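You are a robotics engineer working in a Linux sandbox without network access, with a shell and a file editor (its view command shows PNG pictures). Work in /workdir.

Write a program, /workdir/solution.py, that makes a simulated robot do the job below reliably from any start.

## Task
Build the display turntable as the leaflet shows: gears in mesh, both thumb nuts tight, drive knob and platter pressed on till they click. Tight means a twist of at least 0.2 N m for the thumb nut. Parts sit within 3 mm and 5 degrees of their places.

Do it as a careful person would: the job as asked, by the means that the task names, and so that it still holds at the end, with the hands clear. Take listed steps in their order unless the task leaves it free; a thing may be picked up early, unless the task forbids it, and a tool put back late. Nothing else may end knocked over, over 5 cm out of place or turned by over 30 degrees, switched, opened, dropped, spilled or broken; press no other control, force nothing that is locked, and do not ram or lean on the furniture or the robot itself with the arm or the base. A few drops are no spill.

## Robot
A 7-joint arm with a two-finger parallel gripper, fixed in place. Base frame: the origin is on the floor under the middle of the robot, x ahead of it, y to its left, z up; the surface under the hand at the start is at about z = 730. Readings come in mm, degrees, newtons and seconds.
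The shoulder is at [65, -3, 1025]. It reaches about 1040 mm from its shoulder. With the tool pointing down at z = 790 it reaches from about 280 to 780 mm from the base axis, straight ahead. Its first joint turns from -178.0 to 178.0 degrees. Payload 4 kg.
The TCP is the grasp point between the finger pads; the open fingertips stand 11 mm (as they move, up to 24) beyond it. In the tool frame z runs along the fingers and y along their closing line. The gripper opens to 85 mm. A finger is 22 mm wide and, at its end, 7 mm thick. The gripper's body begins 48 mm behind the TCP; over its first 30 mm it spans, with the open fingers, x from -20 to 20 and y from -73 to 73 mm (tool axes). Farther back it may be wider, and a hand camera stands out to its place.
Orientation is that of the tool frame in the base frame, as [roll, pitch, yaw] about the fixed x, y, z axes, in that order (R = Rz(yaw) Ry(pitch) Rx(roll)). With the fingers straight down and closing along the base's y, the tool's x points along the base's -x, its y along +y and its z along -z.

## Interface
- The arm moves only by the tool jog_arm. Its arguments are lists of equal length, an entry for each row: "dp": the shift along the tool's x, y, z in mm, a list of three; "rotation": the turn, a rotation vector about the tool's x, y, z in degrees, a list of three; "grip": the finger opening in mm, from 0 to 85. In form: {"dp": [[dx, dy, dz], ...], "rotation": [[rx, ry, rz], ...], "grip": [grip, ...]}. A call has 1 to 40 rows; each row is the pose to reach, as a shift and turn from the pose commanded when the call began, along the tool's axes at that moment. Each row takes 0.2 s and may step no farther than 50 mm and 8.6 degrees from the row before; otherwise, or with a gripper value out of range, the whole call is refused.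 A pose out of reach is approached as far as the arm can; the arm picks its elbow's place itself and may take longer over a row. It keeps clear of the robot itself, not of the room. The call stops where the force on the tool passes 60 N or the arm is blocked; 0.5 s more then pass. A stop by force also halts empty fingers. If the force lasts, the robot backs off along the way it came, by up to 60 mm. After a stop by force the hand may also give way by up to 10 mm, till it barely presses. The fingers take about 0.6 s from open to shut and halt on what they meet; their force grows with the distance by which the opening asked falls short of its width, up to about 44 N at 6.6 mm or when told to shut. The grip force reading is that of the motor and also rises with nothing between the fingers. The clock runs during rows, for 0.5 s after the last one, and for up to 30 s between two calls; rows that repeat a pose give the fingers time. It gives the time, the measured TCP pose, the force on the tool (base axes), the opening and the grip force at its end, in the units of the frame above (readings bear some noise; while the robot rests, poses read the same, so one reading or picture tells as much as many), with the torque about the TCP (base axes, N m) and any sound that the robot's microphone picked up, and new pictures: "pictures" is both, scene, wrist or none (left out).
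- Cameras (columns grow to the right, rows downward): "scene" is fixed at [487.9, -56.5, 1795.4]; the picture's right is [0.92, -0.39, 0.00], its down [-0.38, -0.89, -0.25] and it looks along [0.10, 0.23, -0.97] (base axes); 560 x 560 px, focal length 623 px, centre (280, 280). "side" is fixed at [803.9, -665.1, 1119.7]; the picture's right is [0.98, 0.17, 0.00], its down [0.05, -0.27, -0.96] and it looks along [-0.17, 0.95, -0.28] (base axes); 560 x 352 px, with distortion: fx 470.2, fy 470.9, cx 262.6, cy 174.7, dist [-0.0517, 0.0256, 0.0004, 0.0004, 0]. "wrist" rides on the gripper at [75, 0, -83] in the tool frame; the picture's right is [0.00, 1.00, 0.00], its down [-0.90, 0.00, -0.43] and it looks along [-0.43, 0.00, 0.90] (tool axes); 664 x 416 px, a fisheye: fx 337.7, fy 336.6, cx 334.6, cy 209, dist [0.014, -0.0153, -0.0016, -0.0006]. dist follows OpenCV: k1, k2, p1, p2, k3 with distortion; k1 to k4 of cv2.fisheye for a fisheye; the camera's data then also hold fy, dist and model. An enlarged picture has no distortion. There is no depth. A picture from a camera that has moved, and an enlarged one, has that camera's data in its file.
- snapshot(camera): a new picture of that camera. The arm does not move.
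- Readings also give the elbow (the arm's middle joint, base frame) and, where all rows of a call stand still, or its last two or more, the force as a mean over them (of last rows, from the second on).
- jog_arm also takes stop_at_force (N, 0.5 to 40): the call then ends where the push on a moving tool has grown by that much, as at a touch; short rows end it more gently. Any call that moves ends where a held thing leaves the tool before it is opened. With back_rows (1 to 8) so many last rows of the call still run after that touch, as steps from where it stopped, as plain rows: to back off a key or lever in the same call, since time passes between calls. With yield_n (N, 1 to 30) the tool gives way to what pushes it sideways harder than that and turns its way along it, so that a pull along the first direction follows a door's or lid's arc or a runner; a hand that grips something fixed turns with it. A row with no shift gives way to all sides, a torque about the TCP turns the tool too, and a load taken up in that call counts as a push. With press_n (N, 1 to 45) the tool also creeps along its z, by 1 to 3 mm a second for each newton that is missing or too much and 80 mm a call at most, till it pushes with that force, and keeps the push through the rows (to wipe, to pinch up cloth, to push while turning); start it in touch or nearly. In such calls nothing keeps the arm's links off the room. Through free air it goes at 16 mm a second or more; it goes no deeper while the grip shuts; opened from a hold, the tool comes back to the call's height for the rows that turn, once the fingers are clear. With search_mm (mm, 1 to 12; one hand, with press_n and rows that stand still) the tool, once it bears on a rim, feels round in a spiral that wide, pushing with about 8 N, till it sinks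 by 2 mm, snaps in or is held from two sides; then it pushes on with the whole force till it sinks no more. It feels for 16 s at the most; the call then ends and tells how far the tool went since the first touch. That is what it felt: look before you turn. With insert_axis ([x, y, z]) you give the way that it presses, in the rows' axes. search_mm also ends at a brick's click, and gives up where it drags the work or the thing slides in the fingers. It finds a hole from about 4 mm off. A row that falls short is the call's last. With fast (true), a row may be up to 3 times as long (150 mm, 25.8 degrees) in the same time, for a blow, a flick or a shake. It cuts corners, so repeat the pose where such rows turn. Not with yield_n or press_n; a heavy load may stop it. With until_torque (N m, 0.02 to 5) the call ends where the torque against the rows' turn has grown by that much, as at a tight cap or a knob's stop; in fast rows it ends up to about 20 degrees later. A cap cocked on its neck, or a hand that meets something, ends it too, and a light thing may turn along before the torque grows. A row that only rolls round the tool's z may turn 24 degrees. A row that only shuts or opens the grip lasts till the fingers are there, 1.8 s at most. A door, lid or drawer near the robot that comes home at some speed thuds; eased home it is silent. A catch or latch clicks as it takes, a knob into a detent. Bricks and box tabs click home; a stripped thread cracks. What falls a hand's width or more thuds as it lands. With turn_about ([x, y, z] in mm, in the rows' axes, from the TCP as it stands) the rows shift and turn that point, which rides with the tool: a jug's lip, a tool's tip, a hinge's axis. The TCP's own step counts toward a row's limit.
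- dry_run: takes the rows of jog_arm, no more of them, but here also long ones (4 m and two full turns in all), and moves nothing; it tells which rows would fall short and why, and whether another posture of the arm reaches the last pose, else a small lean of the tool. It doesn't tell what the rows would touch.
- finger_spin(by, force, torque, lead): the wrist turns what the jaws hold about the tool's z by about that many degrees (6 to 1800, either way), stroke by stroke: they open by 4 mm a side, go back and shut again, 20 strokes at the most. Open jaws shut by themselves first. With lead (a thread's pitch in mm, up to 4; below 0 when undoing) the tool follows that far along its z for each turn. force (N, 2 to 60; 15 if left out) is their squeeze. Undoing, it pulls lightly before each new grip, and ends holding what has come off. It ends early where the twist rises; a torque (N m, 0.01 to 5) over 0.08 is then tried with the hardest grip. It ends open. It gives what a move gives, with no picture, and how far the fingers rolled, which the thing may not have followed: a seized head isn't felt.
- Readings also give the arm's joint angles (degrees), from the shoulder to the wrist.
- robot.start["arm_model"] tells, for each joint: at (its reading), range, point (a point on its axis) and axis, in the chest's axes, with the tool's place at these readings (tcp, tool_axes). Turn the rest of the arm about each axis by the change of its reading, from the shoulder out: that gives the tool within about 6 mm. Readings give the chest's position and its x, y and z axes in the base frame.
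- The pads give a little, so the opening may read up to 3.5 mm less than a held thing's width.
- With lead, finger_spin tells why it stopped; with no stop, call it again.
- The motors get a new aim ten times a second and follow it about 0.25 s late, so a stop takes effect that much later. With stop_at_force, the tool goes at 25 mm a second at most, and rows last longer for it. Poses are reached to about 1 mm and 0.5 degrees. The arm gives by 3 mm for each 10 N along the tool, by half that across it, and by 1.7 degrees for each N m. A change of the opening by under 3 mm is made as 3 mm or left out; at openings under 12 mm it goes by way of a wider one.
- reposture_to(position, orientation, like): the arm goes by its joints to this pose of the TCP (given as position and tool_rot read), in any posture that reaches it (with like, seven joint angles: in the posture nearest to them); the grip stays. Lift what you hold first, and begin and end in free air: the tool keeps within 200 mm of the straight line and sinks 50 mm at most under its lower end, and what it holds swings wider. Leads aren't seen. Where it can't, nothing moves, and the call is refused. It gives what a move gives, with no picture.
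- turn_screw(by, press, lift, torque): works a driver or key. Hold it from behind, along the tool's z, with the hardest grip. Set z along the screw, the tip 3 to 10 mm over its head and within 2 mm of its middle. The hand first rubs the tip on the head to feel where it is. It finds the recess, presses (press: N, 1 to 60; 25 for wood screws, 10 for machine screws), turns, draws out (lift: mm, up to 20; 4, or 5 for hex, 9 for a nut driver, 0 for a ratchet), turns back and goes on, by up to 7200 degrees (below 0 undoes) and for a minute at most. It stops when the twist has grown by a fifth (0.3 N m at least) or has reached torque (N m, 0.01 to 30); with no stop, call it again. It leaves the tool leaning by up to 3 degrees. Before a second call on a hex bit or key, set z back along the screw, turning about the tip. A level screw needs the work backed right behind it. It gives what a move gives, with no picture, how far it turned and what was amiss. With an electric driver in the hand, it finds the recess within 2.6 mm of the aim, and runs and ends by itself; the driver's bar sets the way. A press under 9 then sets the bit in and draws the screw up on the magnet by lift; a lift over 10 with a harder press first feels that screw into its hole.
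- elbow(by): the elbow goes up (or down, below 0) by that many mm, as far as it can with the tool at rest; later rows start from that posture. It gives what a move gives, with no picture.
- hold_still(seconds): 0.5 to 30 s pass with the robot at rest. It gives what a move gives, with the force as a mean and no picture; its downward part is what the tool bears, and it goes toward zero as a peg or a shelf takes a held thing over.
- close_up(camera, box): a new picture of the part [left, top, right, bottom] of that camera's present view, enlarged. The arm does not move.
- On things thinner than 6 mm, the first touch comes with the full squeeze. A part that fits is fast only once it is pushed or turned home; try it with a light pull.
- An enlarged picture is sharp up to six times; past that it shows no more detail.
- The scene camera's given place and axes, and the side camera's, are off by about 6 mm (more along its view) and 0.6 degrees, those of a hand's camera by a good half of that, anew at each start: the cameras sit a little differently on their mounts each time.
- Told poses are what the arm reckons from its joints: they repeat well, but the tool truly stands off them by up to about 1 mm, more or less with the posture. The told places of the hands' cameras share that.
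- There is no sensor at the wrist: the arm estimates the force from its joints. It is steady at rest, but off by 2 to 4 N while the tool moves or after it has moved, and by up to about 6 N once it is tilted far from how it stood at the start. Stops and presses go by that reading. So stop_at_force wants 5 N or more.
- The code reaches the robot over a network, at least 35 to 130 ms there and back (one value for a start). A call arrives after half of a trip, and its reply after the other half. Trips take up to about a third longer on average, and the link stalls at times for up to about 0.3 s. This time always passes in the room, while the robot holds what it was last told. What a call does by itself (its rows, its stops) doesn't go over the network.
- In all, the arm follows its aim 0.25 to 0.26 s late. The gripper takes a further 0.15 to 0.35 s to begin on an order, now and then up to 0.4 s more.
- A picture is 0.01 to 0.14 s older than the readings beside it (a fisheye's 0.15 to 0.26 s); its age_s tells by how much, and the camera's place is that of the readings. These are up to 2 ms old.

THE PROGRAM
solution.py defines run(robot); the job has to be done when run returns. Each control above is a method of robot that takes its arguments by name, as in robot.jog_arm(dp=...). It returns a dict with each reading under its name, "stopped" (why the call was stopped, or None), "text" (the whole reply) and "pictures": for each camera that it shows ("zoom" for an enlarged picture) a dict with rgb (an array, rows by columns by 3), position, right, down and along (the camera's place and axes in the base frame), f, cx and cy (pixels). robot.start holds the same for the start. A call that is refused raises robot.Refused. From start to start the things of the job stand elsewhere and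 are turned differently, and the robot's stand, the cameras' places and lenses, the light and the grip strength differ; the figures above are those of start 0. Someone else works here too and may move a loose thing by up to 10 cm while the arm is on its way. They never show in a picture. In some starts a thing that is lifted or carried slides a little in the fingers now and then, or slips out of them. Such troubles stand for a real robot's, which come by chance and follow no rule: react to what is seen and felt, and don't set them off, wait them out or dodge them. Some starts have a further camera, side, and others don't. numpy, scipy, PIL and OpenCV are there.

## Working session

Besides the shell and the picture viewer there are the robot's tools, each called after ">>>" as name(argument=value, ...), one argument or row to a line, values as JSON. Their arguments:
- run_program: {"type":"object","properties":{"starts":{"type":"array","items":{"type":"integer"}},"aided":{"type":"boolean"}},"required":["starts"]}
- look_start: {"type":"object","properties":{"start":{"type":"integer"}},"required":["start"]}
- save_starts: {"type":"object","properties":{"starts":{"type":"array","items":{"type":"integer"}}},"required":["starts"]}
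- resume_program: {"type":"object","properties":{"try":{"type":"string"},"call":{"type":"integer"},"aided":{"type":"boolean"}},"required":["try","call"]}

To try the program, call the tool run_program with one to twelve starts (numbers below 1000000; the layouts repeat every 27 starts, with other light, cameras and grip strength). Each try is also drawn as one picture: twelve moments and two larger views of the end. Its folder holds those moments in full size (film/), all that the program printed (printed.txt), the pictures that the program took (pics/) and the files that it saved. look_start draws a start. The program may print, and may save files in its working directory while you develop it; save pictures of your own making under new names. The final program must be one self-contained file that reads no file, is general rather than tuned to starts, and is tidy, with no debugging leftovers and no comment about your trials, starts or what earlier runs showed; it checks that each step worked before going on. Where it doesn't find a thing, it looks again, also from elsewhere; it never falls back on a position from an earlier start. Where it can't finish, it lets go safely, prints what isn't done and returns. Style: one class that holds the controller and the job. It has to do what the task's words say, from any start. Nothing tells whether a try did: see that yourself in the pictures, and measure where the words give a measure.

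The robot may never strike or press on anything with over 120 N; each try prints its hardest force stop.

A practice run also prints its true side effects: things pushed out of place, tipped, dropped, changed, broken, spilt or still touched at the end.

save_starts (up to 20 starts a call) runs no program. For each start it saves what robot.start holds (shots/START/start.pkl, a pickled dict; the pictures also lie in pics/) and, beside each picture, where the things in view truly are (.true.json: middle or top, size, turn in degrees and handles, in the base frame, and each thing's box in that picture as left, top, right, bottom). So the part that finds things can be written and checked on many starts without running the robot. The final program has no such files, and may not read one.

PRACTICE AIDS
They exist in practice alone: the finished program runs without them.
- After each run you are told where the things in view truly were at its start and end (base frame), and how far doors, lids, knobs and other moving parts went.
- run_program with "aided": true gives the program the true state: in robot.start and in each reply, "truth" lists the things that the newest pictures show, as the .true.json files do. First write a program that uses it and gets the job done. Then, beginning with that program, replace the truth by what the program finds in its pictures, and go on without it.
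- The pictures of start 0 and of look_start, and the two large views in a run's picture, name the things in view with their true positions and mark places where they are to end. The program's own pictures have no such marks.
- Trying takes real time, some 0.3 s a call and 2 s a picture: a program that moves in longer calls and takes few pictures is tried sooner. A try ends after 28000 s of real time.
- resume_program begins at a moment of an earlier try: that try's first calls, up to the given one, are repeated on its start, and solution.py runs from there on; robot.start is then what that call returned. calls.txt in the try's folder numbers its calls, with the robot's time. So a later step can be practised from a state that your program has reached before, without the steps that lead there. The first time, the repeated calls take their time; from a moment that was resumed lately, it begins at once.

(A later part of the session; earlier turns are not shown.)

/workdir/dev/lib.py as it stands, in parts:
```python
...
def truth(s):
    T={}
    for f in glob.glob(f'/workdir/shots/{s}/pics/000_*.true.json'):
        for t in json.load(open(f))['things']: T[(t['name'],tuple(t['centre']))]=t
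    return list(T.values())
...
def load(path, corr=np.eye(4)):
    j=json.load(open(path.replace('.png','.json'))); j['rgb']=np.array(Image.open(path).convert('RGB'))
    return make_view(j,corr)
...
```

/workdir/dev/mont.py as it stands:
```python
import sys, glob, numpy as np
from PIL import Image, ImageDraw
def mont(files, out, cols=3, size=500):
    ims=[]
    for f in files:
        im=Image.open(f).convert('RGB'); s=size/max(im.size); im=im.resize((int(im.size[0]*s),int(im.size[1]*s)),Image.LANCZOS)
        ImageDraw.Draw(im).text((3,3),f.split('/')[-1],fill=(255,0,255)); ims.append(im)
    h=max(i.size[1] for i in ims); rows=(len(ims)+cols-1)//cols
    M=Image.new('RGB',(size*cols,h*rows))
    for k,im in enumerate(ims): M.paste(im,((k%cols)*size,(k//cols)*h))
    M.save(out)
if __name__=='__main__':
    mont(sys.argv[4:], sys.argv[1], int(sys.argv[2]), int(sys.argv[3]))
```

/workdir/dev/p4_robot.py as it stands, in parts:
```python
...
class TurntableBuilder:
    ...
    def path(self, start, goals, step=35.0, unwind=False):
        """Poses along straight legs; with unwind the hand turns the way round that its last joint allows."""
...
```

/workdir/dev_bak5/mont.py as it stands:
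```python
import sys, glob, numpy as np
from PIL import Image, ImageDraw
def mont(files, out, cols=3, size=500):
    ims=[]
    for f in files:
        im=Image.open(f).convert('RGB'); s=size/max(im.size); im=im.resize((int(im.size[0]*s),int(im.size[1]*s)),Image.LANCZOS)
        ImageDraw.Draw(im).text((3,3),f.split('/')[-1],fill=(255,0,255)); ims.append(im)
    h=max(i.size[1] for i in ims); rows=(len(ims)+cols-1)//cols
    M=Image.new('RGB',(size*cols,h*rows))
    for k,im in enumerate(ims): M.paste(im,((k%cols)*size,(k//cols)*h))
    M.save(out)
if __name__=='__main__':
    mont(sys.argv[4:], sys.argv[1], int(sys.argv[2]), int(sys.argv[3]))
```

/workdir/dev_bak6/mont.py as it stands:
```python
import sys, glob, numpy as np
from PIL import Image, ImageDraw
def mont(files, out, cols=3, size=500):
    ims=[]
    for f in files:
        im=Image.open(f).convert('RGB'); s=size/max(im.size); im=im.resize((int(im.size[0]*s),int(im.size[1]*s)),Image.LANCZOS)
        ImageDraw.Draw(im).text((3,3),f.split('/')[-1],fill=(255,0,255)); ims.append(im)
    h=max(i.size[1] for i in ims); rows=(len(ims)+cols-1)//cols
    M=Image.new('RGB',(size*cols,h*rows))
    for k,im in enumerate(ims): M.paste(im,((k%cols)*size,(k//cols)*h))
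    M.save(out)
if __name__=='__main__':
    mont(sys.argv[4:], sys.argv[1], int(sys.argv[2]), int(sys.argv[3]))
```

```bash
cd /workdir; sed -n 421,700p dev/p4_robot.py
```

```text
            if not self.missing(kind):
                return

    def glance(self, body, views, guess):
        """Adds a close-up of a part that lies anyhow about the guess to the views; gives its fit and its likeness."""
        views.append(self.close_up(middle_of(body, guess), body.radius + body.height / 3 + 26))
        seen = fit_tumbled(views, body, guess, 20)
        self.note('glance', len(views), seen, middle_of(body, seen.pose), tilt_of(seen.pose), colour_share(views[-1], body, seen.pose))
        return seen.pose, likeness(views[-1], body, seen)

    def note_fallen(self, view, kind, ground):
        """Notes a part of the kind that lies anyhow, also on top of things, if views from two sides agree on it."""
        body, step, grounds, guesses, leads = SHAPES[kind], STEPS[len(self.done)], [ground], [], []
        if norm((ground[0] - self.base)[:2, 3]) < 250:
            grounds += [(self.base @ frame(UP * z), PLATE_HALF + 0.8 * body.radius) for z in (PLATE_TOP, 26, 46)]
            guesses.append(self.base @ frame((step.x, 0, step.mouth - 4)))
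        for guess in (*guesses, *islice(self.likely_places(view, body, grounds, True), 5)):
            views = []
            leads.append((*self.glance(body, views, guess), views))
        for pose, like, views in sorted(leads, key=lambda lead: -lead[1])[:2]:
            for turn in (60, -60, 0):
                middle = middle_of(body, pose)
                yaw = self.bearing(middle) + turn
                if like > 0.5 and self.go_and_face(middle, 190, yaw, lean_towards(yaw, 10)):
                    pose, like = self.glance(body, views, pose)
                    if like > 0.8 and self.is_at_rest(body, pose):
                        self.loose.append(SimpleNamespace(kind=kind, pose=pose))
                        return

    def look_around(self, centre, half, kinds, dropped=None):
        """Looks for parts of these kinds within half of the centre; the dropped kind may lie anyhow."""
        view = self.snapshot()
        ground = upright((*centre[:2], self.mat[2, 3]), heading(self.mat[:3, 0])), (half, half)
        for kind in kinds:
            self.note_standing(view, kind, ground)
        if dropped and self.missing(dropped):
            self.note_fallen(view, dropped, ground)

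    def forget(self, thing):
        self.loose = [other for other in self.loose if other is not thing]

    def lose(self, thing):
        """Gives up what was known of the part, but for where to begin looking for it."""
        self.forget(thing)
        self.lost_at[thing.kind] = thing.pose[:3, 3]

    def survey(self, places, views, dropped=None):
        """Looks at one place after another till no part is missing, or none of the dropped kind."""
        for distance, turn in views:
            for place in sorted(places, key=lambda place: norm(place - self.tool[:3, 3])):
                kinds = [kind for kind in SHAPES if self.missing(kind)]
                if not kinds or dropped and dropped not in kinds:
                    return
                if self.go_and_face(place, distance, self.bearing(place) + turn):
                    self.look_around(place, 220, kinds, dropped)

    def mat_places(self):
        return [carry(self.mat, (x, y, 0)) for x, y in SURVEY_PLACES]

    def search(self, kind):
        """Looks for a missing part from several sides: where it went missing, then all over the mat."""
        if kind in self.lost_at:
            self.survey([np.r_[self.lost_at.pop(kind)[:2], self.mat[2, 3]]], SURVEY_VIEWS, kind)
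        self.survey(self.mat_places() + [self.base[:3, 3]], SURVEY_VIEWS, kind)

    # ------------------------------------------------------------ picking up and putting down

    def grasp_pose(self, body, option):
        """The tool, so turned, placed where its pads cover the most of the grip; None if they cannot."""
        width, *ends = option.grip
        tip, middle = finger_reach(width), carry(option.pose, (option.along, 0, np.mean(ends)))
        axis = option.pose[:3, 2] @ option.tool[:3, :3]
        offsets = np.array(list(product(np.arange(-14.0, 14.5), [0], tip + np.arange(-20, 6, 0.25))))
        origins = middle - carry(option.tool, offsets)
        corners = carry(option.tool, list(product((-11, 11), (-width / 2 - 15, width / 2 + 15), (tip, tip - 35))))
        free = origins[:, 2] + corners[:, 2].min() > max(self.mat[2, 3], lowest(body, option.pose)) + 1.5
        ledges = [(radius, z) for _, radius, *zs in body.drums if radius > width / 2 + 0.5 for z in zs]
        for radius, z in ledges + ([] if option.slant else [(width, ends[0])]):
            chord = np.linspace(-1, 1, 11) * np.sqrt(radius ** 2 - width ** 2 / 4)
            points = offsets[:, None] + axis * (z - np.mean(ends)) + np.outer(chord, np.cross((0, 1, 0), axis))
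            free &= ~((np.abs(points[..., 0]) < 12.7) & (points[..., 2] < tip + 1.7)).any(axis=1)
        band = offsets[:, None] + np.outer(np.linspace(*ends, 25) - np.mean(ends), axis)
        cover = ((np.abs(band[..., 0]) < 10) & (band[..., 2] < tip - 2 * abs(axis[0]))).mean(axis=1) * free
        best = np.argmax(cover - 0.002 * norm(offsets - (0, 0, tip - 10), axis=1))
        return shifted(option.tool, origins[best]) if cover[best] * np.ptp(ends) > 4 else None

    def grasp_options(self, thing, keep):
        """The ways to close the fingers square to the part's axis, at any slant to it; the handiest first."""
        body, bearing, options = SHAPES[thing.kind], self.bearing(thing.pose[:3, 3]), []
        angles = np.array(list(product((0, 180), range(-40, 41, 10)) if body.lines else product(
            np.arange(0, 360, 7.5), [slant for slant in range(-176, 181, 4) if abs(slant) != 4])))
        for pose in [thing.pose] + [flipped(body, thing.pose)] * (thing.kind == 'spacer'):
            axis = pose[:3, 2]
            closing = pose[:3, 1] if body.lines else unit(np.cross(axis, level(bearing) if abs(axis[2]) > 0.9 else UP))
            turns = (Rotation.from_matrix(np.column_stack([np.cross(closing, axis), closing, axis]))
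                     * Rotation.from_euler('ZY', angles * (1, -1), degrees=True))
            tools = turns.as_matrix() * (1, -1, -1)
            yaws = 2 * np.degrees(np.arctan2(*turns.as_quat()[:, 2:].T))
            rises, slants = np.degrees(np.arcsin(np.clip(tools[:, 2], -1, 1))), angles[:, 1]
            costs = ((np.abs(slants) + np.abs(rises[:, 1])) / 6 + 4 * (slants != 0) + 3 * (rises[:, 0] < -10)
                     + np.abs(wrap(yaws - bearing)) / 60)
            if keep is not None:
                costs += np.degrees(Rotation.from_matrix(keep.tool[:3, :3].T @ tools).magnitude()) / 15
            spans = norm(middle_of(body, pose) - tools[..., 2] * self.hand_length - self.shoulder, axis=1)
            for i in np.flatnonzero((rises[:, 2] < -10) & (rises[:, 0] > -47) & (spans < self.arm_length + 25)):
                tool = np.eye(4)
                tool[:3, :3] = tools[i]
                options += [SimpleNamespace(cost=costs[i] + 5 * rank + bool(along) * 12 + abs(along) / 30, pose=pose,
                                            tool=tool, slant=slants[i], grip=grip, along=along)
                            for rank, grip in enumerate(body.grips)
                            for along in (range(-105, 106, 15) if body.lines else (0,))]
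        return sorted(options, key=lambda option: option.cost)

    def plan_grasp(self, thing, keep=None):
        """The best free grasp, near the one to keep; along the part's axis if there is room. None if there is none."""
        body, best = SHAPES[thing.kind], None
        for option in self.grasp_options(thing, keep):
            if best is not None and option.cost > best.cost:
                break
            grasp = self.grasp_pose(body, option)
            if grasp is None:
                continue
            yaw, lean = yaw_and_lean(grasp)
            near = shifted(grasp, 32 * (UP if tilt_of(option.pose) < 25 else -grasp[:3, 2]))
            above = hand_pose(grasp[:3, 3] + UP * (80 - norm(lean) / 3) - grasp[:3, 2] * norm(lean) * 0.7,
                              yaw, unit(lean) * min(norm(lean), 55))
            for spare in (16, 9) if self.reachable(grasp) and self.reachable(above) else ():
                opening = option.grip[0] + spare
                gap = self.clearance([grasp, near, above], opening, but=thing)
                cost = option.cost + 0.3 * max(0, 16 - gap) + 2 * max(0, 6 - gap) + (16 - spare) / 5
                if gap > 1.5 and (best is None or cost < best.cost):
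                    best = SimpleNamespace(**{**vars(option), 'cost': cost}, grasp=grasp, near=near, above=above,
                                           opening=opening, gap=gap)
        return best

    def start_of_push(self, thing, tip, way, tool):
        """The tool, so turned, with its shut fingers just short of the part on the way to the point tip."""
        body, balls = SHAPES[thing.kind], hand_balls(0)
        pose, backs = shifted(tool, tip - tool[:3, 2] * finger_reach(0)), np.arange(0, 2 * body.radius + 60, 2)
        points = carry(pose, balls[:, :3]) - way * backs[:, None, None]
        gaps = distance_to(body, thing.pose, points.reshape(-1, 3)).reshape(len(backs), -1) - balls[:, 3]
        return shifted(pose, -way * (backs[gaps.min(axis=1) < 2.5].max(initial=0) + 2))

    def plan_push(self, thing):
        """Where the shut fingers go down beside the part, and the push from there that leaves it the most room.

        A part is pushed at its foot, and along its axis if it lies; the bar on its edge is pushed over.
        """
        body, best = SHAPES[thing.kind], None
        hull, middle = carry(thing.pose, body.hull), middle_of(body, thing.pose)
        best_z = self.mat[2, 3] + (21 if body.lines and tilt_of(thing.pose) > 70 else 0)
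        for way in carry(upright((0, 0, 0), heading(thing.pose[:3, 0])), circle(1, 12)):
            rooms = [np.min([distance_to(*each, hull + way * PUSH * share) for each in self.obstacles(thing)], axis=0)
                     for share in (0, 0.2, 0.5, 1)]
            if np.min(rooms) < min(rooms[0].min() - 1, 2) or beyond_mat(self.mat, middle + way * PUSH).max() > -20:
                continue
            undoes = way @ self.last_push < -PUSH / 2
            worth = np.minimum(rooms[-1], 30).mean() + 3 * abs(way @ thing.pose[:3, 2]) - 30 * undoes
            for z, tilt, along, turn in product(np.arange(self.mat[2, 3] + 2.5, hull[:, 2].max() - 3, 2), (0, 15),
                                                (0, -112, 112) if body.lines else (0,), range(0, 360, 90)):
                merit = worth - abs(z - best_z) / 3 - tilt / 10 - abs(along) / 50
                if best is not None and merit + 4 <= best[0] or z < self.mat[2, 3] + tilt / 4:
                    continue
                tool = hand_pose((0, 0, 0), heading(way) + turn, lean_towards(heading(self.mat[:3, 1]), tilt))
                start = self.start_of_push(thing, np.r_[(middle + thing.pose[:3, 0] * along)[:2], z], way, tool)
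                poses = [shifted(start, by) for by in (UP * 70, UP * 20, *np.outer(np.linspace(0, PUSH, 6), way))]
                gap = self.clearance(poses, 0, but=thing) if all(map(self.reachable, poses)) else 0
                if gap > 1 and (best is None or merit + min(gap, 4) > best[0]):
                    best = merit + min(gap, 4), start, way * PUSH
        if best is None:
            raise RuntimeError(f'there is no way to get at the {thing.kind}')
        return best[1:]

    def push_clear(self, thing):
        """Pushes the part gently away from what hems it in; it has to be looked for anew after that."""
        try:
            start, push = self.plan_push(thing)
            self.note('plan push', thing.kind, thing.pose, start, push)
            self.set_grip(0)
            self.travel(shifted(start, UP * 30))
        finally:
            self.lose(thing)
        self.last_push = push
        if self.feel_to(start, 3):
            self.feel_to(shifted(start, push), 3)
        self.line_to(self.aloft(shifted(self.aim, -push / 10)), 10)

    def choose(self, kind):
        """The part to take next and its grasp: one of the kind, or a neighbour that is in its way.

        A part that leaves no room for the fingers is pushed into the open first.
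        """
        for _ in range(4):
            if self.missing(kind):
                self.search(kind)
            things = sorted((thing for thing in self.loose if thing.kind == kind),
                            key=lambda thing: norm(thing.pose[:3, 3] - self.shoulder))
            if not things:
                raise LookupError(f'the {kind} is not to be found')
            for thing in things:
                if plan := self.plan_grasp(thing):
                    return thing, plan
            for other in [other for other in self.loose if other.kind != kind]:
                self.forget(other)
                blocks = self.plan_grasp(things[0]) is not None
                self.loose.append(other)
                if blocks and (plan := self.plan_grasp(other)):
                    return other, plan
            self.push_clear(things[0])
        raise RuntimeError(f'there is no free grasp on the {kind}')

    def approach(self, thing, plan):
        """Takes the hand over the part and looks at it and its neighbours anew; gives the grasp, if there is one."""
        self.note('plan', thing.kind, thing.pose, plan.grasp, plan.slant, plan.gap, plan.opening)
        self.travel(plan.above, plan.opening)
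        poses = [thing.pose] + resting_poses(SHAPES[thing.kind], thing.pose, self.mat)
        pose = self.measure_part(thing.kind, poses, 12, thing)
        if pose is None:
            self.lose(thing)
        else:
            thing.pose = pose
        self.look_around(thing.pose[:3, 3], 130,
                         [kind for kind in SHAPES if any(step.kind == kind for step in STEPS[len(self.done):])])
        return self.plan_grasp(thing, plan) if any(other is thing for other in self.loose) else None

    def pick(self, thing, plan):
        """Picks up the part; from the base it pulls no harder than a loose part needs."""
        kind, width = thing.kind, plan.grip[0]
        if norm(rotation_of(inverse(self.aim) @ plan.above)) > 8:
            self.travel(plan.above)
        self.line_to(plan.near, rest=0, grip=plan.opening)
        if not self.feel_to(plan.grasp, 4):
            if norm((self.tool - plan.grasp)[:3, 3]) > 3:
                raise RuntimeError(f'the fingers have met something at the {kind}')
            self.line_to(shifted(self.aim, UP))
        self.set_grip(0)
        if not -4.5 < self.reply['opening'] - width < 2.5:
            self.set_grip(plan.opening)
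            raise RuntimeError(f'the fingers have not closed on the {kind}')
        self.held = SimpleNamespace(kind=kind, width=width, pose=inverse(self.tool) @ plan.pose)
        self.held.pose = shifted(self.held.pose, -carry(self.held.pose, UP * np.mean(plan.grip[1:])) * (0, 1, 0))
        self.forget(thing)
        start, lifted = self.aim, shifted(self.aim, UP * 25)
        guard = {'stop_at_force': 9} if lowest(SHAPES[kind], plan.pose) > self.mat[2, 3] + 8 else {}
        if not self.jog(self.path(start, [lifted], 8) + self.path(lifted, [plan.above]) + [plan.above] * 2, **guard):
            self.line_to(start, 5)
            self.let_go()
            raise RuntimeError(f'the {kind} is stuck')
        self.measure_held()

    def holding(self, point, yaw):
        """The tool pose that has the held part upright with its foot at the point, turned to yaw."""
        return upright(point, yaw) @ inverse(self.held.pose)

    def part_yaw(self, hand_yaw):
        """The yaw of the held part, upright, when the hand's camera is towards hand_yaw."""
        return hand_yaw - yaw_and_lean(inverse(self.held.pose))[0]

    def let_go(self, spare=9.0):
        """Takes the load off the held part, opens the fingers and rises clear of it."""
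        width, self.lost_at[self.held.kind] = self.held.width, self.tool[:3, 3]
        self.line_to(self.tool, rest=1)
        self.held = None
        self.set_grip(width + spare)
        self.line_to(self.aloft(shifted(self.aim, UP * 30)), 15, rest=0)

    def lowered(self, yaw, tilt):
        """The tool pose, with that yaw and lean, at which the held part touches down about the origin."""
        tool = hand_pose((0, 0, 0), yaw, lean_towards(yaw, tilt))
        hull = carry(tool @ self.held.pose, SHAPES[self.held.kind].hull)
        return shifted(tool, -np.r_[hull[:, :2].mean(axis=0), hull[:, 2].min()])

    def plan_put_down(self):
        """The tool pose that sets the held part on a free place of the mat where it is easy to take anew.

        The part stands there if the hand can lean so far that it rights itself; else it lies on its side.
        """
        body, standing, opening = SHAPES[self.held.kind], lean_to_stand(self.held.pose), self.held.width + 16
        balls = np.array([ball for ball in hand_balls(opening) if ball[3] > 8])
        for off in (*np.arange(0, body.rights_from, 7), *body.topples[:1]):
```

```bash
cd /workdir; sed -n 701,960p dev/p4_robot.py; cat dev/devhook.py dev/mk.sh dev/e10.py dev/resume.py dev/res.sh
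```

```text
            tilt = standing - np.sign(standing) * off
            if (carry(self.lowered(0, tilt), balls[:, :3])[:, 2] - balls[:, 3]).min() > 4.5:
                break
        lying, best = off > body.rights_from, None
        margin = (body.radius, body.width) if body.lines else body.radius + 20
        places = level_grid(self.mat, MAT_HALF - margin, 25.0).reshape(-1, 3)
        costs = np.abs(norm(places - self.shoulder, axis=1) - 690) / 30 + norm(places - self.tool[:3, 3], axis=1) / 60
        for place, cost in zip(places[np.argsort(costs)], np.sort(costs)):
            bearing = self.bearing(place)
            for yaw in heading(self.mat[:3, 0]) + np.array([0, 180]) if body.lines else bearing + np.arange(-150, 151, 30):
                worth = -cost - abs(wrap(yaw - bearing)) / 45
                if best is not None and worth + 25 < best[0]:
                    continue
                goal = shifted(self.lowered(yaw, tilt), place)
                toward = heading(-(goal @ self.held.pose)[:3, 2]) if lying else yaw if body.lines else bearing
                again = hand_pose(place + UP * 35, toward, lean_towards(toward, 50 * lying))
                if all(map(self.reachable, (goal, shifted(goal, UP * 80), again, shifted(again, UP * 90)))):
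                    gap = min(self.clearance([goal], opening, ground=False),
                              self.clearance([again], body.width + 16, cargo=False, ground=False))
                    if gap > 4 and (best is None or worth + min(gap, 25) > best[0]):
                        best = worth + min(gap, 25), goal
        if best is None:
            raise RuntimeError(f'there is no free place for the {self.held.kind}')
        return best[1]

    def put_down(self):
        goal, kind, body = self.plan_put_down(), self.held.kind, SHAPES[self.held.kind]
        self.travel(shifted(goal, UP * 30))
        self.feel_to(shifted(goal, -UP * 2), 2)
        pose = self.tool @ self.held.pose
        self.note('put down', pose)
        if tilt_of(pose) < body.rights_from + 5:
            pose = upright((*pose[:2, 3], self.mat[2, 3]), heading(pose[:3, 0]))
        self.let_go(16)
        self.loose.append(SimpleNamespace(kind=kind, pose=pose))

    def fetch(self, kind):
        """Ends with a part of the kind square in the fingers; one that had to be taken otherwise is taken anew."""
        for _ in range(8):
            if self.held is not None:
                self.put_down()
            thing, plan = self.choose(kind)
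            plan = self.approach(thing, plan)
            if plan is not None:
                self.pick(thing, plan)
                if (thing.kind == kind and self.held.width == SHAPES[kind].width and not plan.along
                        and tilt_of(frame(rotation=(180, 0, 0)) @ self.held.pose) < 6):
                    return
        raise RuntimeError(f'the {kind} does not come to sit square in the fingers')

    # ------------------------------------------------------------ building

    def place_of(self, step, z):
        return carry(self.base, (step.x, 0, z))

    def stand_off(self, step, yaw):
        """The tool pose short of the step's place from which the camera sees that place past the held part."""
        body = SHAPES[step.kind]
        over = self.holding(self.place_of(step, max(FLY_HEIGHT, step.mouth + 20)), yaw)
        back = level(self.facing()) * 55 if body.lines else level(yaw_and_lean(over)[0]) * max(55, body.radius + 20)
        return shifted(over, -back)

    def plan_insertion(self, step):
        """The yaw of the held part at which the hand has the most room to set it on and let it go."""
        body = SHAPES[step.kind]
        if body.lines:
            return heading(self.base[:3, 0])
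        best = None
        for turn in range(-105, 106, 15):
            yaw = self.part_yaw(self.facing() + turn)
            poses = [self.holding(self.place_of(step, z), yaw) for z in (step.seat, step.mouth + 20)]
            poses.append(self.stand_off(step, yaw))
            if all(self.reachable(pose, 3) for pose in poses):
                merit = min(self.clearance(poses, body.width + 9, cargo=False), 6) - abs(turn) / 40
                if best is None or merit > best[0]:
                    best = merit, yaw
        if best is None:
            raise RuntimeError(f'the place of the {step.kind} is out of reach')
        return best[1]

    def meshing_yaw(self, step, view, yaw):
        """The yaw nearest to the given one at which the held gear's teeth fall between its neighbour's."""
        teeth = SHAPES[step.kind].teeth
        if not teeth or not self.fitted:
            return yaw
        mate, line = self.fitted[-1], heading(self.base[:3, 0])
        phase, clarity = tooth_phase(view, SHAPES[mate.kind], upright(self.place_of(mate, mate.seat)))
        self.note('mate', phase, clarity)
        meshed = line + 180 / teeth - (phase - line - 180) * SHAPES[mate.kind].teeth / teeth
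        return yaw + wrap(meshed - yaw, 360 / teeth) if clarity > 0.3 else yaw

    def height_of_held(self):
        return carry(inverse(self.base) @ self.tool, self.held.pose[:3, 3])[2]

    def set_on(self, step):
        """Lowers the held part onto its pin, post or shaft till it rests there.

        Stopped at the mouth, it is tried a little aside; caught on the way down, it is stirred and a gear is turned.
        """
        body, yaw = SHAPES[step.kind], self.plan_insertion(step)
        self.travel(self.stand_off(step, yaw))
        self.measure_held()
        view = self.measure_base(step)
        yaw = heading(self.base[:3, 0]) if body.lines else self.meshing_yaw(step, view, yaw)
        self.line_to(self.holding(self.place_of(step, max(FLY_HEIGHT - 8, step.mouth + 12)), yaw), rest=0)
        self.line_to(self.holding(self.place_of(step, step.mouth + 6), yaw), 10, rest=3)
        self.measure_held()
        self.note('hover', inverse(self.base) @ self.tool @ self.held.pose)
        self.clicked = False
        z, aside, jams = step.mouth + 6, np.zeros(3), 0
        for nudge in (*circle(1.3, 4), *circle(2.4, 6)):
            heights = np.r_[np.arange(z, step.rest - 2.5, -1.5), [step.rest - 2.5] * 3]
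            poses = [self.holding(self.place_of(step, height) + aside, yaw) for height in heights]
            self.line_to(poses[0])
            self.jog(poses[1:], stop_at_force=9)
            self.note('down', inverse(self.base) @ self.tool @ self.held.pose)
            if step.rest + 1.8 <= self.height_of_held() < step.mouth - 3:
                self.jog([self.aim] * 3, press_n=9, search_mm=3)
                self.aim, jams = self.tool.copy(), jams + 1
                yaw += 110 / body.teeth if body.teeth else 0
                self.note('down searched', inverse(self.base) @ self.tool @ self.held.pose)
            else:
                aside = nudge
            if self.height_of_held() < step.rest + 1.8:
                return
            if jams == 5:
                break
            z = self.height_of_held() + 3
        raise RuntimeError(f'the {step.kind} does not go on')

    def press_home(self, step):
        """Presses the held part straight down till it clicks."""
        start, idle = self.tool.copy(), self.reply['force'][2]
        for _ in range(20):
            if self.clicked or self.reply['force'][2] - idle > MOST_PUSH - 5:
                break
            drift = (self.tool - start)[:3, 3] * (1, 1, 0)
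            self.line_to(shifted(self.aim, -drift - UP * 2.5), 1.5)
        self.line_to(shifted(start, UP * (self.tool - start)[2, 3]), 5)
        if not self.clicked:
            raise RuntimeError(f'the {step.kind} has not clicked')

    def height_in_place(self, step):
        """Looks at the part's place, if need be from more sides; gives the height of its foot if it sits there.

        A part that lies there amiss is noted as a loose part.
        """
        others, place, amiss = [other for other in self.fitted if other is not step], self.place_of(step, step.seat), []
        self.loose = [thing for thing in self.loose if thing.kind != step.kind or norm((thing.pose[:3, 3] - place)[:2]) > 9]
        heights = sorted({step.seat, step.rest, (step.seat + step.rest) / 2, step.seat + 7, step.mouth})
        for turn in (0, 60):
            self.fitted = others + [step]
            try:
                if not turn or not self.go_and_face(place, 200, self.facing() + turn):
                    self.travel(self.aloft(hand_pose(self.place_of(step, 70) - level(self.facing()) * 45, self.facing())))
            finally:
                self.fitted = others
            pose = self.measure_part(step.kind, [self.base @ frame((step.x, 0, z)) for z in heights], 3)
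            if pose is not None:
                x, y, z = carry(inverse(self.base), pose[:3, 3])
                if (np.hypot(x - step.x, y) < 2.5 and step.seat - 3.5 < z < step.rest + 3.5 and tilt_of(pose) < 10
                        and (self.clicked or step.kind not in PUSH_FITS)):
                    self.fitted.append(step)
                    return z
                amiss = [SimpleNamespace(kind=step.kind, pose=pose)]
        self.loose += amiss
        return None

    def twist_on_nut(self):
        """Grips the nut and turns it on a little; gives the twist that this takes."""
        opening = self.grip
        self.set_grip(0)
        before = self.reply['torque'][2]
        self.jog([self.aim @ upright((0, 0, 0), turn) for turn in (1, 2, 3, 4, 4)])
        during = self.reply['torque'][2]
        self.set_grip(opening)
        return during - (before + self.reply['torque'][2]) / 2

    def tighten(self, step, height):
        """Spins the nut down its post from that height till it is tight."""
        width = SHAPES[step.kind].width

        def around_nut(yaw, lift=0.0):
            return hand_pose(self.place_of(step, max(height, step.seat) + 3.3 + finger_reach(width) + lift), yaw)

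        self.travel(around_nut(self.facing(), 25), width + 10)
        if not self.feel_to(around_nut(self.facing()), 4):
            raise RuntimeError('the fingers have met something at the thumb nut')
        for _ in range(7):
            reply = self.read(self.robot.finger_spin(by=1800, torque=NUT_TWIST, lead=0.8 * THREAD_PITCH))
            self.aim, self.grip = self.tool.copy(), reply['opening']
            height -= reply['fingers rolled'] / 360 * THREAD_PITCH
            if reply['stopped'] or height < step.seat:
                twist = self.twist_on_nut()
                self.note('twist', twist, height)
                if twist > LEAST_NUT_TWIST:
                    return
            self.line_to(around_nut(yaw_and_lean(self.aim)[0]))
        raise RuntimeError('the thumb nut does not get tight')

    def carry_out(self, step):
        """Gets the step's part onto its place and fastens it there."""
        self.clicked = False
        for attempt in range(ATTEMPTS):
            try:
                height = self.height_in_place(step) if attempt and self.held is None else None
                if height is None:
                    self.fetch(step.kind)
                    self.set_on(step)
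                    if step.kind in PUSH_FITS:
                        self.press_home(step)
                    self.let_go()
                    height = self.height_in_place(step)
                if height is not None and step.kind == 'thumb nut':
                    self.tighten(step, height)
                    self.line_to(self.aloft(self.aim), 15, rest=0)
                    height = self.height_in_place(step)
                if height is None or height > step.seat + 3.5:
                    raise RuntimeError(f'the {step.kind} does not sit in its place')
                self.lost_at.pop(step.kind, None)
                self.done.append(step)
                return
            except RuntimeError as trouble:
                print(f'{trouble}; trying again')
                self.note('TROUBLE', trouble)
                self.line_to(self.aloft(self.aim), 10)
        raise RuntimeError(f'giving up on the {step.kind}')

    def withdraw(self):
        """Puts down what the hand still holds and takes the hand clear of everything."""
        if self.held is not None:
            self.put_down()
        if self.base is not None:
            self.line_to(self.aloft(self.aim), 15, rest=0)
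            self.travel(hand_pose(carry(self.mat, (0, -170, 200)), self.bearing(self.mat[:3, 3])))

    def assemble(self):
        self.unwind_shoulder()
        self.get_bearings()
        self.measure_leaflet()
        self.survey(self.mat_places(), SURVEY_VIEWS[:1])
        for step in STEPS:
            self.carry_out(step)

    def build(self):
        for stage in (self.assemble, self.withdraw):
            try:
                stage()
            except (RuntimeError, LookupError, self.robot.Refused) as trouble:
                print(f'Stopped: {trouble}.')
        undone = [step.kind for step in STEPS[len(self.done):]]
        print('Not done: ' + ', '.join(undone) if undone else 'The turntable is built.')


def run(robot):
    TurntableBuilder(robot).build()


_LOG = open('log.txt', 'w', buffering=1)
def _fmt(x):
    if isinstance(x, SimpleNamespace) and hasattr(x, 'support'):
        return f'<{_fmt(x.pose)} sup {x.support:.2f} n {x.count}>'
    if isinstance(x, np.ndarray) and x.shape == (4, 4):
        z = x[:3, 2] * np.sign(x[2, 2])
        return f'({x[0,3]:.2f} {x[1,3]:.2f} {x[2,3]:.2f} | yaw {heading(x[:3,0]):.2f} tip {np.degrees(z[0]):.2f} {np.degrees(z[1]):.2f})'
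    if isinstance(x, (float, np.floating)): return f'{x:.2f}'
    if isinstance(x, np.ndarray): return str(np.round(x.astype(float), 2 if np.abs(x).max() < 30 else 0).tolist())
    return str(x)
_STD = ('clock','position','tool_rot','force','torque','opening','grasp_force','joint angles','elbow','chest position','chest axes','mean force',"joints allow a turn about the tool's z of",'stops so far','strokes')
class _Spy:
    def __init__(s, robot):
        s._r = robot; s.start = robot.start; s.Refused = robot.Refused; s.n = 0; s.truth = robot.start.get('truth')
    def __getattr__(s, name):
        def call(**kw):
            r = getattr(s._r, name)(**kw); s.n += 1; s.last = r.get('pictures')
            if r.get('truth'): s.truth = r['truth']
            if 'position' in r:
                extra = [l[:70] for l in r['text'].split('\n') if l.split(':')[0] not in _STD]
                opt = {k: (len(v) if k == 'dp' else v[-1] if k == 'grip' else v) for k, v in kw.items() if k != 'rotation'}
                print(f"  #{s.n} {name} {' '.join(f'{k}={_fmt(v)}' for k, v in opt.items())} -> {r['position']} F{r['force']} Tz{r['torque'][2]} w{r['opening']} q{np.round(r['joint angles']).astype(int).tolist()} t{r['clock']}", extra or '', file=_LOG)
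            return r
        return call
def _note(self, *a): print(f'[{self.robot.n}]', *[_fmt(x) for x in a], file=_LOG)
TurntableBuilder.note = _note
def run(robot):
    TurntableBuilder(_Spy(robot)).build()
#!/bin/bash
cd /workdir; cat dev/p1_shapes.py dev/p2_vision.py dev/p3_find.py dev/p4_robot.py dev/devhook.py "$@" > solution.py; python3 -m py_compile solution.py && python3 -m pyflakes solution.py 2>/dev/null | grep -v redefinition

def run(robot):
    b = TurntableBuilder(_Spy(robot))
    b.unwind_shoulder()
    b.get_bearings()
    b.measure_leaflet()
    b.survey(b.mat_places(), SURVEY_VIEWS[:1])
    print('missing', [k for k in SHAPES if b.missing(k)])

RUN, K = '032_start35', 5
def restore(robot):
    import json, pickle, glob
    L = open(f'/workdir/runs/{RUN}/log.txt').read()
    shots = pickle.load(open('/workdir/shots/19/start.pkl', 'rb'))
    robot.start.setdefault('arm_model', shots['arm_model'])
    robot.start.setdefault('pictures', {})
    b = TurntableBuilder(_Spy(robot))
    b.lenses = {c: {**json.load(open(f'/workdir/runs/{RUN}/pics/000_{c}.json')), 'rgb': cv2.imread(f'/workdir/runs/{RUN}/pics/000_{c}.png')[..., ::-1].copy()} for c in ('wrist', 'scene')}
    P = r'\((\S+) (\S+) (\S+) \| yaw (\S+) .*?\)'
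    def pose(g): return upright([float(x) for x in g[:3]], float(g[3]))
    g = re.search(r'calibrated ' + P + r' (\[.*?\]) ' + P, L).groups()
    b.corrections['wrist'], b.base = frame([float(x) for x in g[:3]], eval(g[4])), pose(g[5:])
    guess = pose(re.findall(r'find base scene <' + P, L)[-1])
    b.mat = shifted(pose(re.findall(r'bench ' + P, L)[-1]), (b.base - guess)[:3, 3]); b.mat[2, 3] = b.base[2, 3]
    b.leaflet = pose(re.search(r'\] leaflet <' + P, L).groups())
    b.fitted, b.done, b.grip = STEPS[:K], STEPS[:K], min(85.0, robot.start["opening"])
    return b
def run(robot):
    b = restore(robot)
    b.survey(b.mat_places(), SURVEY_VIEWS[:1])
    for step in STEPS[K:K + COUNT]:
        b.carry_out(step)
COUNT = 1
#!/bin/bash
# res.sh RUN K COUNT [extra]
cd /workdir; sed -i "s/^RUN, K = .*/RUN, K = '$1', $2/; s/^COUNT = .*/COUNT = $3/" dev/resume.py
sed 's/^DROP = .*/DROP = ()/' dev/inject2.py > /tmp/inj.py; shift 3; dev/mk.sh /tmp/inj.py dev/resume.py "$@"
```

```bash
cd /workdir; cat dev/pic.py dev/lib.py dev/t14.py | head -120; ls runs/039_start1084; tail -5 runs/039_start1084/calls.txt; python3 - <<'E'
import json
for s in (1084,1112):
    for t in json.load(open(f'shots/{s}/pics/000_scene.true.json')) if True else []:
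        print(s, t)
E
```

```text
"""pic.py RUN cols size call call ... -> /tmp/m.png"""
import sys,glob,os,json,numpy as np
from PIL import Image
def mapping(run):
    d=f'/workdir/runs/{run}'
    calls=[int(l.split()[0]) for l in open(d+'/calls.txt') if l.split()[-1] in('snapshot','close_up')]
    files=sorted((f for f in glob.glob(d+'/pics/*.png') if not os.path.basename(f).startswith('000')),key=lambda f:int(os.path.basename(f).split('_')[0]))
    return dict(zip(calls,files)),len(calls),len(files)
def picture(run,call):
    f=mapping(run)[0][call]; p=json.load(open(f[:-4]+'.json')); p['rgb']=np.array(Image.open(f).convert('RGB')); return p
if __name__=='__main__':
    from mont import mont
    m,a,b=mapping(sys.argv[1]); print(a,b)
    mont([m[int(c)] for c in sys.argv[4:]],'/tmp/m.png',int(sys.argv[2]),int(sys.argv[3]))
import json,glob,pickle,sys,time
import numpy as np
_src=''.join(open(f'/workdir/dev/{f}').read() for f in ('p1_shapes.py','p2_vision.py','p3_find.py') if glob.glob(f'/workdir/dev/{f}'))
exec(compile(_src,'lib','exec'))
def start(s): return pickle.load(open(f'/workdir/shots/{s}/start.pkl','rb'))
def truth(s):
    T={}
    for f in glob.glob(f'/workdir/shots/{s}/pics/000_*.true.json'):
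        for t in json.load(open(f))['things']: T[(t['name'],tuple(t['centre']))]=t
    return list(T.values())
from PIL import Image
def load(path, corr=np.eye(4)):
    j=json.load(open(path.replace('.png','.json'))); j['rgb']=np.array(Image.open(path).convert('RGB'))
    return make_view(j,corr)
def overlay(v, items, zoom=1):
    im=cv2.resize(v.rgb,None,fx=zoom,fy=zoom,interpolation=cv2.INTER_CUBIC).copy()
    for body,pose in items:
        e=edge_points(v,body,pose)
        for p in e.pixel: cv2.circle(im,tuple(int(round(c*16)) for c in (p+0.5)*zoom-0.5),16,(255,0,255),-1,cv2.LINE_AA,4)
    return im
def sheet(ims,out,cols=3,size=500):
    ims=[cv2.resize(i,(size,int(size*i.shape[0]/i.shape[1])),interpolation=cv2.INTER_AREA) for i in ims]
    h=max(i.shape[0] for i in ims); M=np.zeros((h*((len(ims)+cols-1)//cols),size*cols,3),np.uint8)
    for k,i in enumerate(ims): M[k//cols*h:k//cols*h+i.shape[0],k%cols*size:(k%cols+1)*size]=i
    Image.fromarray(M).save(out)
import re
from pic import picture
def corr(run):
    m=re.search(r'calibrated \((\S+) (\S+) (\S+) \|.*?\) \[(\S+), (\S+), (\S+)\]',open(f'/workdir/runs/{run}/log.txt').read()); v=[float(x) for x in m.groups()]
    return frame(v[:3],v[3:])
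def view_at(run,call): return make_view(picture(run,call),corr(run))
def overlay2(v,body,pose,size=400):
    z=size/v.rgb.shape[1]; im=cv2.resize(v.rgb,None,fx=z,fy=z,interpolation=cv2.INTER_AREA).copy()
    e=edge_points(v,body,pose); match_edges(v,e,0.6); ok=(np.abs(e.offset)<np.maximum(0.25,0.9/e.scale))&(e.strength>2.5)
    for p,k in zip(e.pixel,ok): cv2.circle(im,tuple(int(round(c*16)) for c in (p+0.5)*z-0.5),14,(0,255,0) if k else (255,0,255),-1,cv2.LINE_AA,4)
    return im
import sys; sys.path.insert(0,'/workdir/dev')
import pickle,os,json,re,time
os.chdir('/tmp')
exec(open('/workdir/solution.py').read())
def world(run,k):
    class R: start=pickle.load(open(f'/workdir/shots/19/start.pkl','rb')); n=0
    b=TurntableBuilder(R())
    L=open(f'/workdir/runs/{run}/log.txt').read()
    P = r'\((\S+) (\S+) (\S+) \| yaw (\S+) .*?\)'
    def pose(g): return upright([float(x) for x in g[:3]], float(g[3]))
    g = re.search(r'calibrated ' + P + r' (\[.*?\]) ' + P, L).groups()
    b.base=pose(g[5:]); guess = pose(re.findall(r'find base scene <' + P, L)[-1])
    b.mat = shifted(pose(re.findall(r'bench ' + P, L)[-1]), (b.base - guess)[:3, 3]); b.mat[2, 3] = b.base[2, 3]
    b.leaflet=pose(re.search(r'\] leaflet <' + P, L).groups()); b.fitted=STEPS[:k]; b.done=STEPS[:k]
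    return b
def tipped(x,y,z,yaw,a,c):
    zz=np.radians([a,c,0.]); zz[2]=np.sqrt(1-zz[0]**2-zz[1]**2)
    return frame((x,y,z),swing(UP,zz))@upright((0,0,0),yaw)
if __name__=='__main__':
    b=world('032_start45',10); print(b.shoulder,b.arm_length,b.hand_length)
    t=SimpleNamespace(kind='model mount',pose=tipped(1001.78,298.25,732.26,-44.8,4.47,-4.59)); b.loose=[t]
    body=SHAPES[t.kind]; n=0
    for o in b.grasp_options(t,None):
        g=b.grasp_pose(body,o)
        if g is None: continue
        lean=norm(yaw_and_lean(o.tool)[1])
        near = shifted(g, 32 * UP); above = shifted(g, UP * (80 - lean / 3) - g[:3, 2] * lean * 0.7)
        sp=norm(b.reach_to(g))
        if sp<b.arm_length+5:
            gaps=[b.clearance([p],o.grip[0]+9,but=t) for p in (g,near,above)]
            if min(gaps)>-12: print(o.grip[0],o.slant,'roll',round(b.roll_of(g)),'lean',round(lean),'spare',round(b.arm_length-sp),b.reachable(g),b.reachable(above),np.round(gaps,1))
calls.txt
film
film.png
log.txt
pics
printed.txt
solution.py
36 69.0 s close_up
37 69.5 s close_up
38 69.7 s close_up
39 72.2 s jog_arm
40 72.3 s snapshot
1084 time_s
1084 things
1112 time_s
1112 things
```

```bash
cd /workdir/dev; python3 - <<'E'
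from lib import *
for s in (1084,1112):
    for t in truth(s): print(s,t['name'],t['centre'])
E
grep -n "snapshot" ../runs/039_start1084/calls.txt ../runs/039_start1112/calls.txt; python3 - <<'E'
import sys; sys.path.insert(0,'/workdir/dev')
import glob
from mont import mont
fs=sorted(glob.glob('/workdir/runs/039_start1084/pics/0[2-9]*_wrist.png'))[1:]+['/workdir/runs/039_start1084/pics/003_scene.png']+sorted(glob.glob('/workdir/runs/039_start1112/pics/0[2-9]*_wrist.png'))[1:]+['/workdir/runs/039_start1112/pics/003_scene.png']
print(fs)
mont(fs,'/tmp/m.png',3,600)
E
```

```text
1084 turntable base [516.0, 141.0, 760.0]
1084 red gear [436.0, 382.0, 754.0]
1084 yellow gear [377.0, 494.0, 741.0]
1084 white gear [572.0, 405.0, 754.0]
1084 bridge bar [384.0, 172.0, 736.0]
1084 spacer [342.0, 401.0, 743.0]
1084 spacer [486.0, 431.0, 743.0]
1084 model mount [500.0, -167.0, 765.0]
1084 thumb nut [617.0, -192.0, 738.0]
1084 thumb nut [681.0, -142.0, 738.0]
1084 drive knob [406.0, -81.0, 742.0]
1084 platter [510.0, -73.0, 743.0]
1084 leaflet [688.0, 111.0, 865.0]
1112 turntable base [522.0, 347.0, 760.0]
1112 red gear [409.0, 575.0, 754.0]
1112 yellow gear [296.0, 299.0, 742.0]
1112 white gear [234.0, 423.0, 754.0]
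1112 bridge bar [445.0, 276.0, 736.0]
1112 spacer [392.0, 460.0, 743.0]
1112 spacer [343.0, 594.0, 743.0]
1112 model mount [895.0, 285.0, 765.0]
1112 thumb nut [594.0, 180.0, 738.0]
1112 thumb nut [792.0, 81.0, 738.0]
1112 drive knob [419.0, 199.0, 742.0]
1112 platter [647.0, 70.0, 743.0]
../runs/039_start1084/calls.txt:2:2 7.5 s snapshot
../runs/039_start1084/calls.txt:3:3 8.0 s snapshot
../runs/039_start1084/calls.txt:20:20 41.6 s snapshot
../runs/039_start1084/calls.txt:22:22 44.4 s snapshot
../runs/039_start1084/calls.txt:27:27 52.4 s snapshot
../runs/039_start1084/calls.txt:30:30 59.2 s snapshot
../runs/039_start1084/calls.txt:34:34 66.7 s snapshot
../runs/039_start1084/calls.txt:40:40 72.3 s snapshot
../runs/039_start1112/calls.txt:2:2 8.0 s snapshot
../runs/039_start1112/calls.txt:3:3 8.5 s snapshot
../runs/039_start1112/calls.txt:22:22 46.0 s snapshot
../runs/039_start1112/calls.txt:24:24 48.5 s snapshot
../runs/039_start1112/calls.txt:31:31 56.8 s snapshot
../runs/039_start1112/calls.txt:33:33 64.5 s snapshot
../runs/039_start1112/calls.txt:36:36 73.1 s snapshot
../runs/039_start1112/calls.txt:40:40 80.9 s snapshot
['/workdir/runs/039_start1084/pics/028_wrist.png', '/workdir/runs/039_start1084/pics/034_wrist.png', '/workdir/runs/039_start1084/pics/038_wrist.png', '/workdir/runs/039_start1084/pics/043_wrist.png', '/workdir/runs/039_start1084/pics/050_wrist.png', '/workdir/runs/039_start1084/pics/003_scene.png', '/workdir/runs/039_start1112/pics/031_wrist.png', '/workdir/runs/039_start1112/pics/039_wrist.png', '/workdir/runs/039_start1112/pics/042_wrist.png', '/workdir/runs/039_start1112/pics/046_wrist.png', '/workdir/runs/039_start1112/pics/051_wrist.png', '/workdir/runs/039_start1112/pics/003_scene.png']
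```

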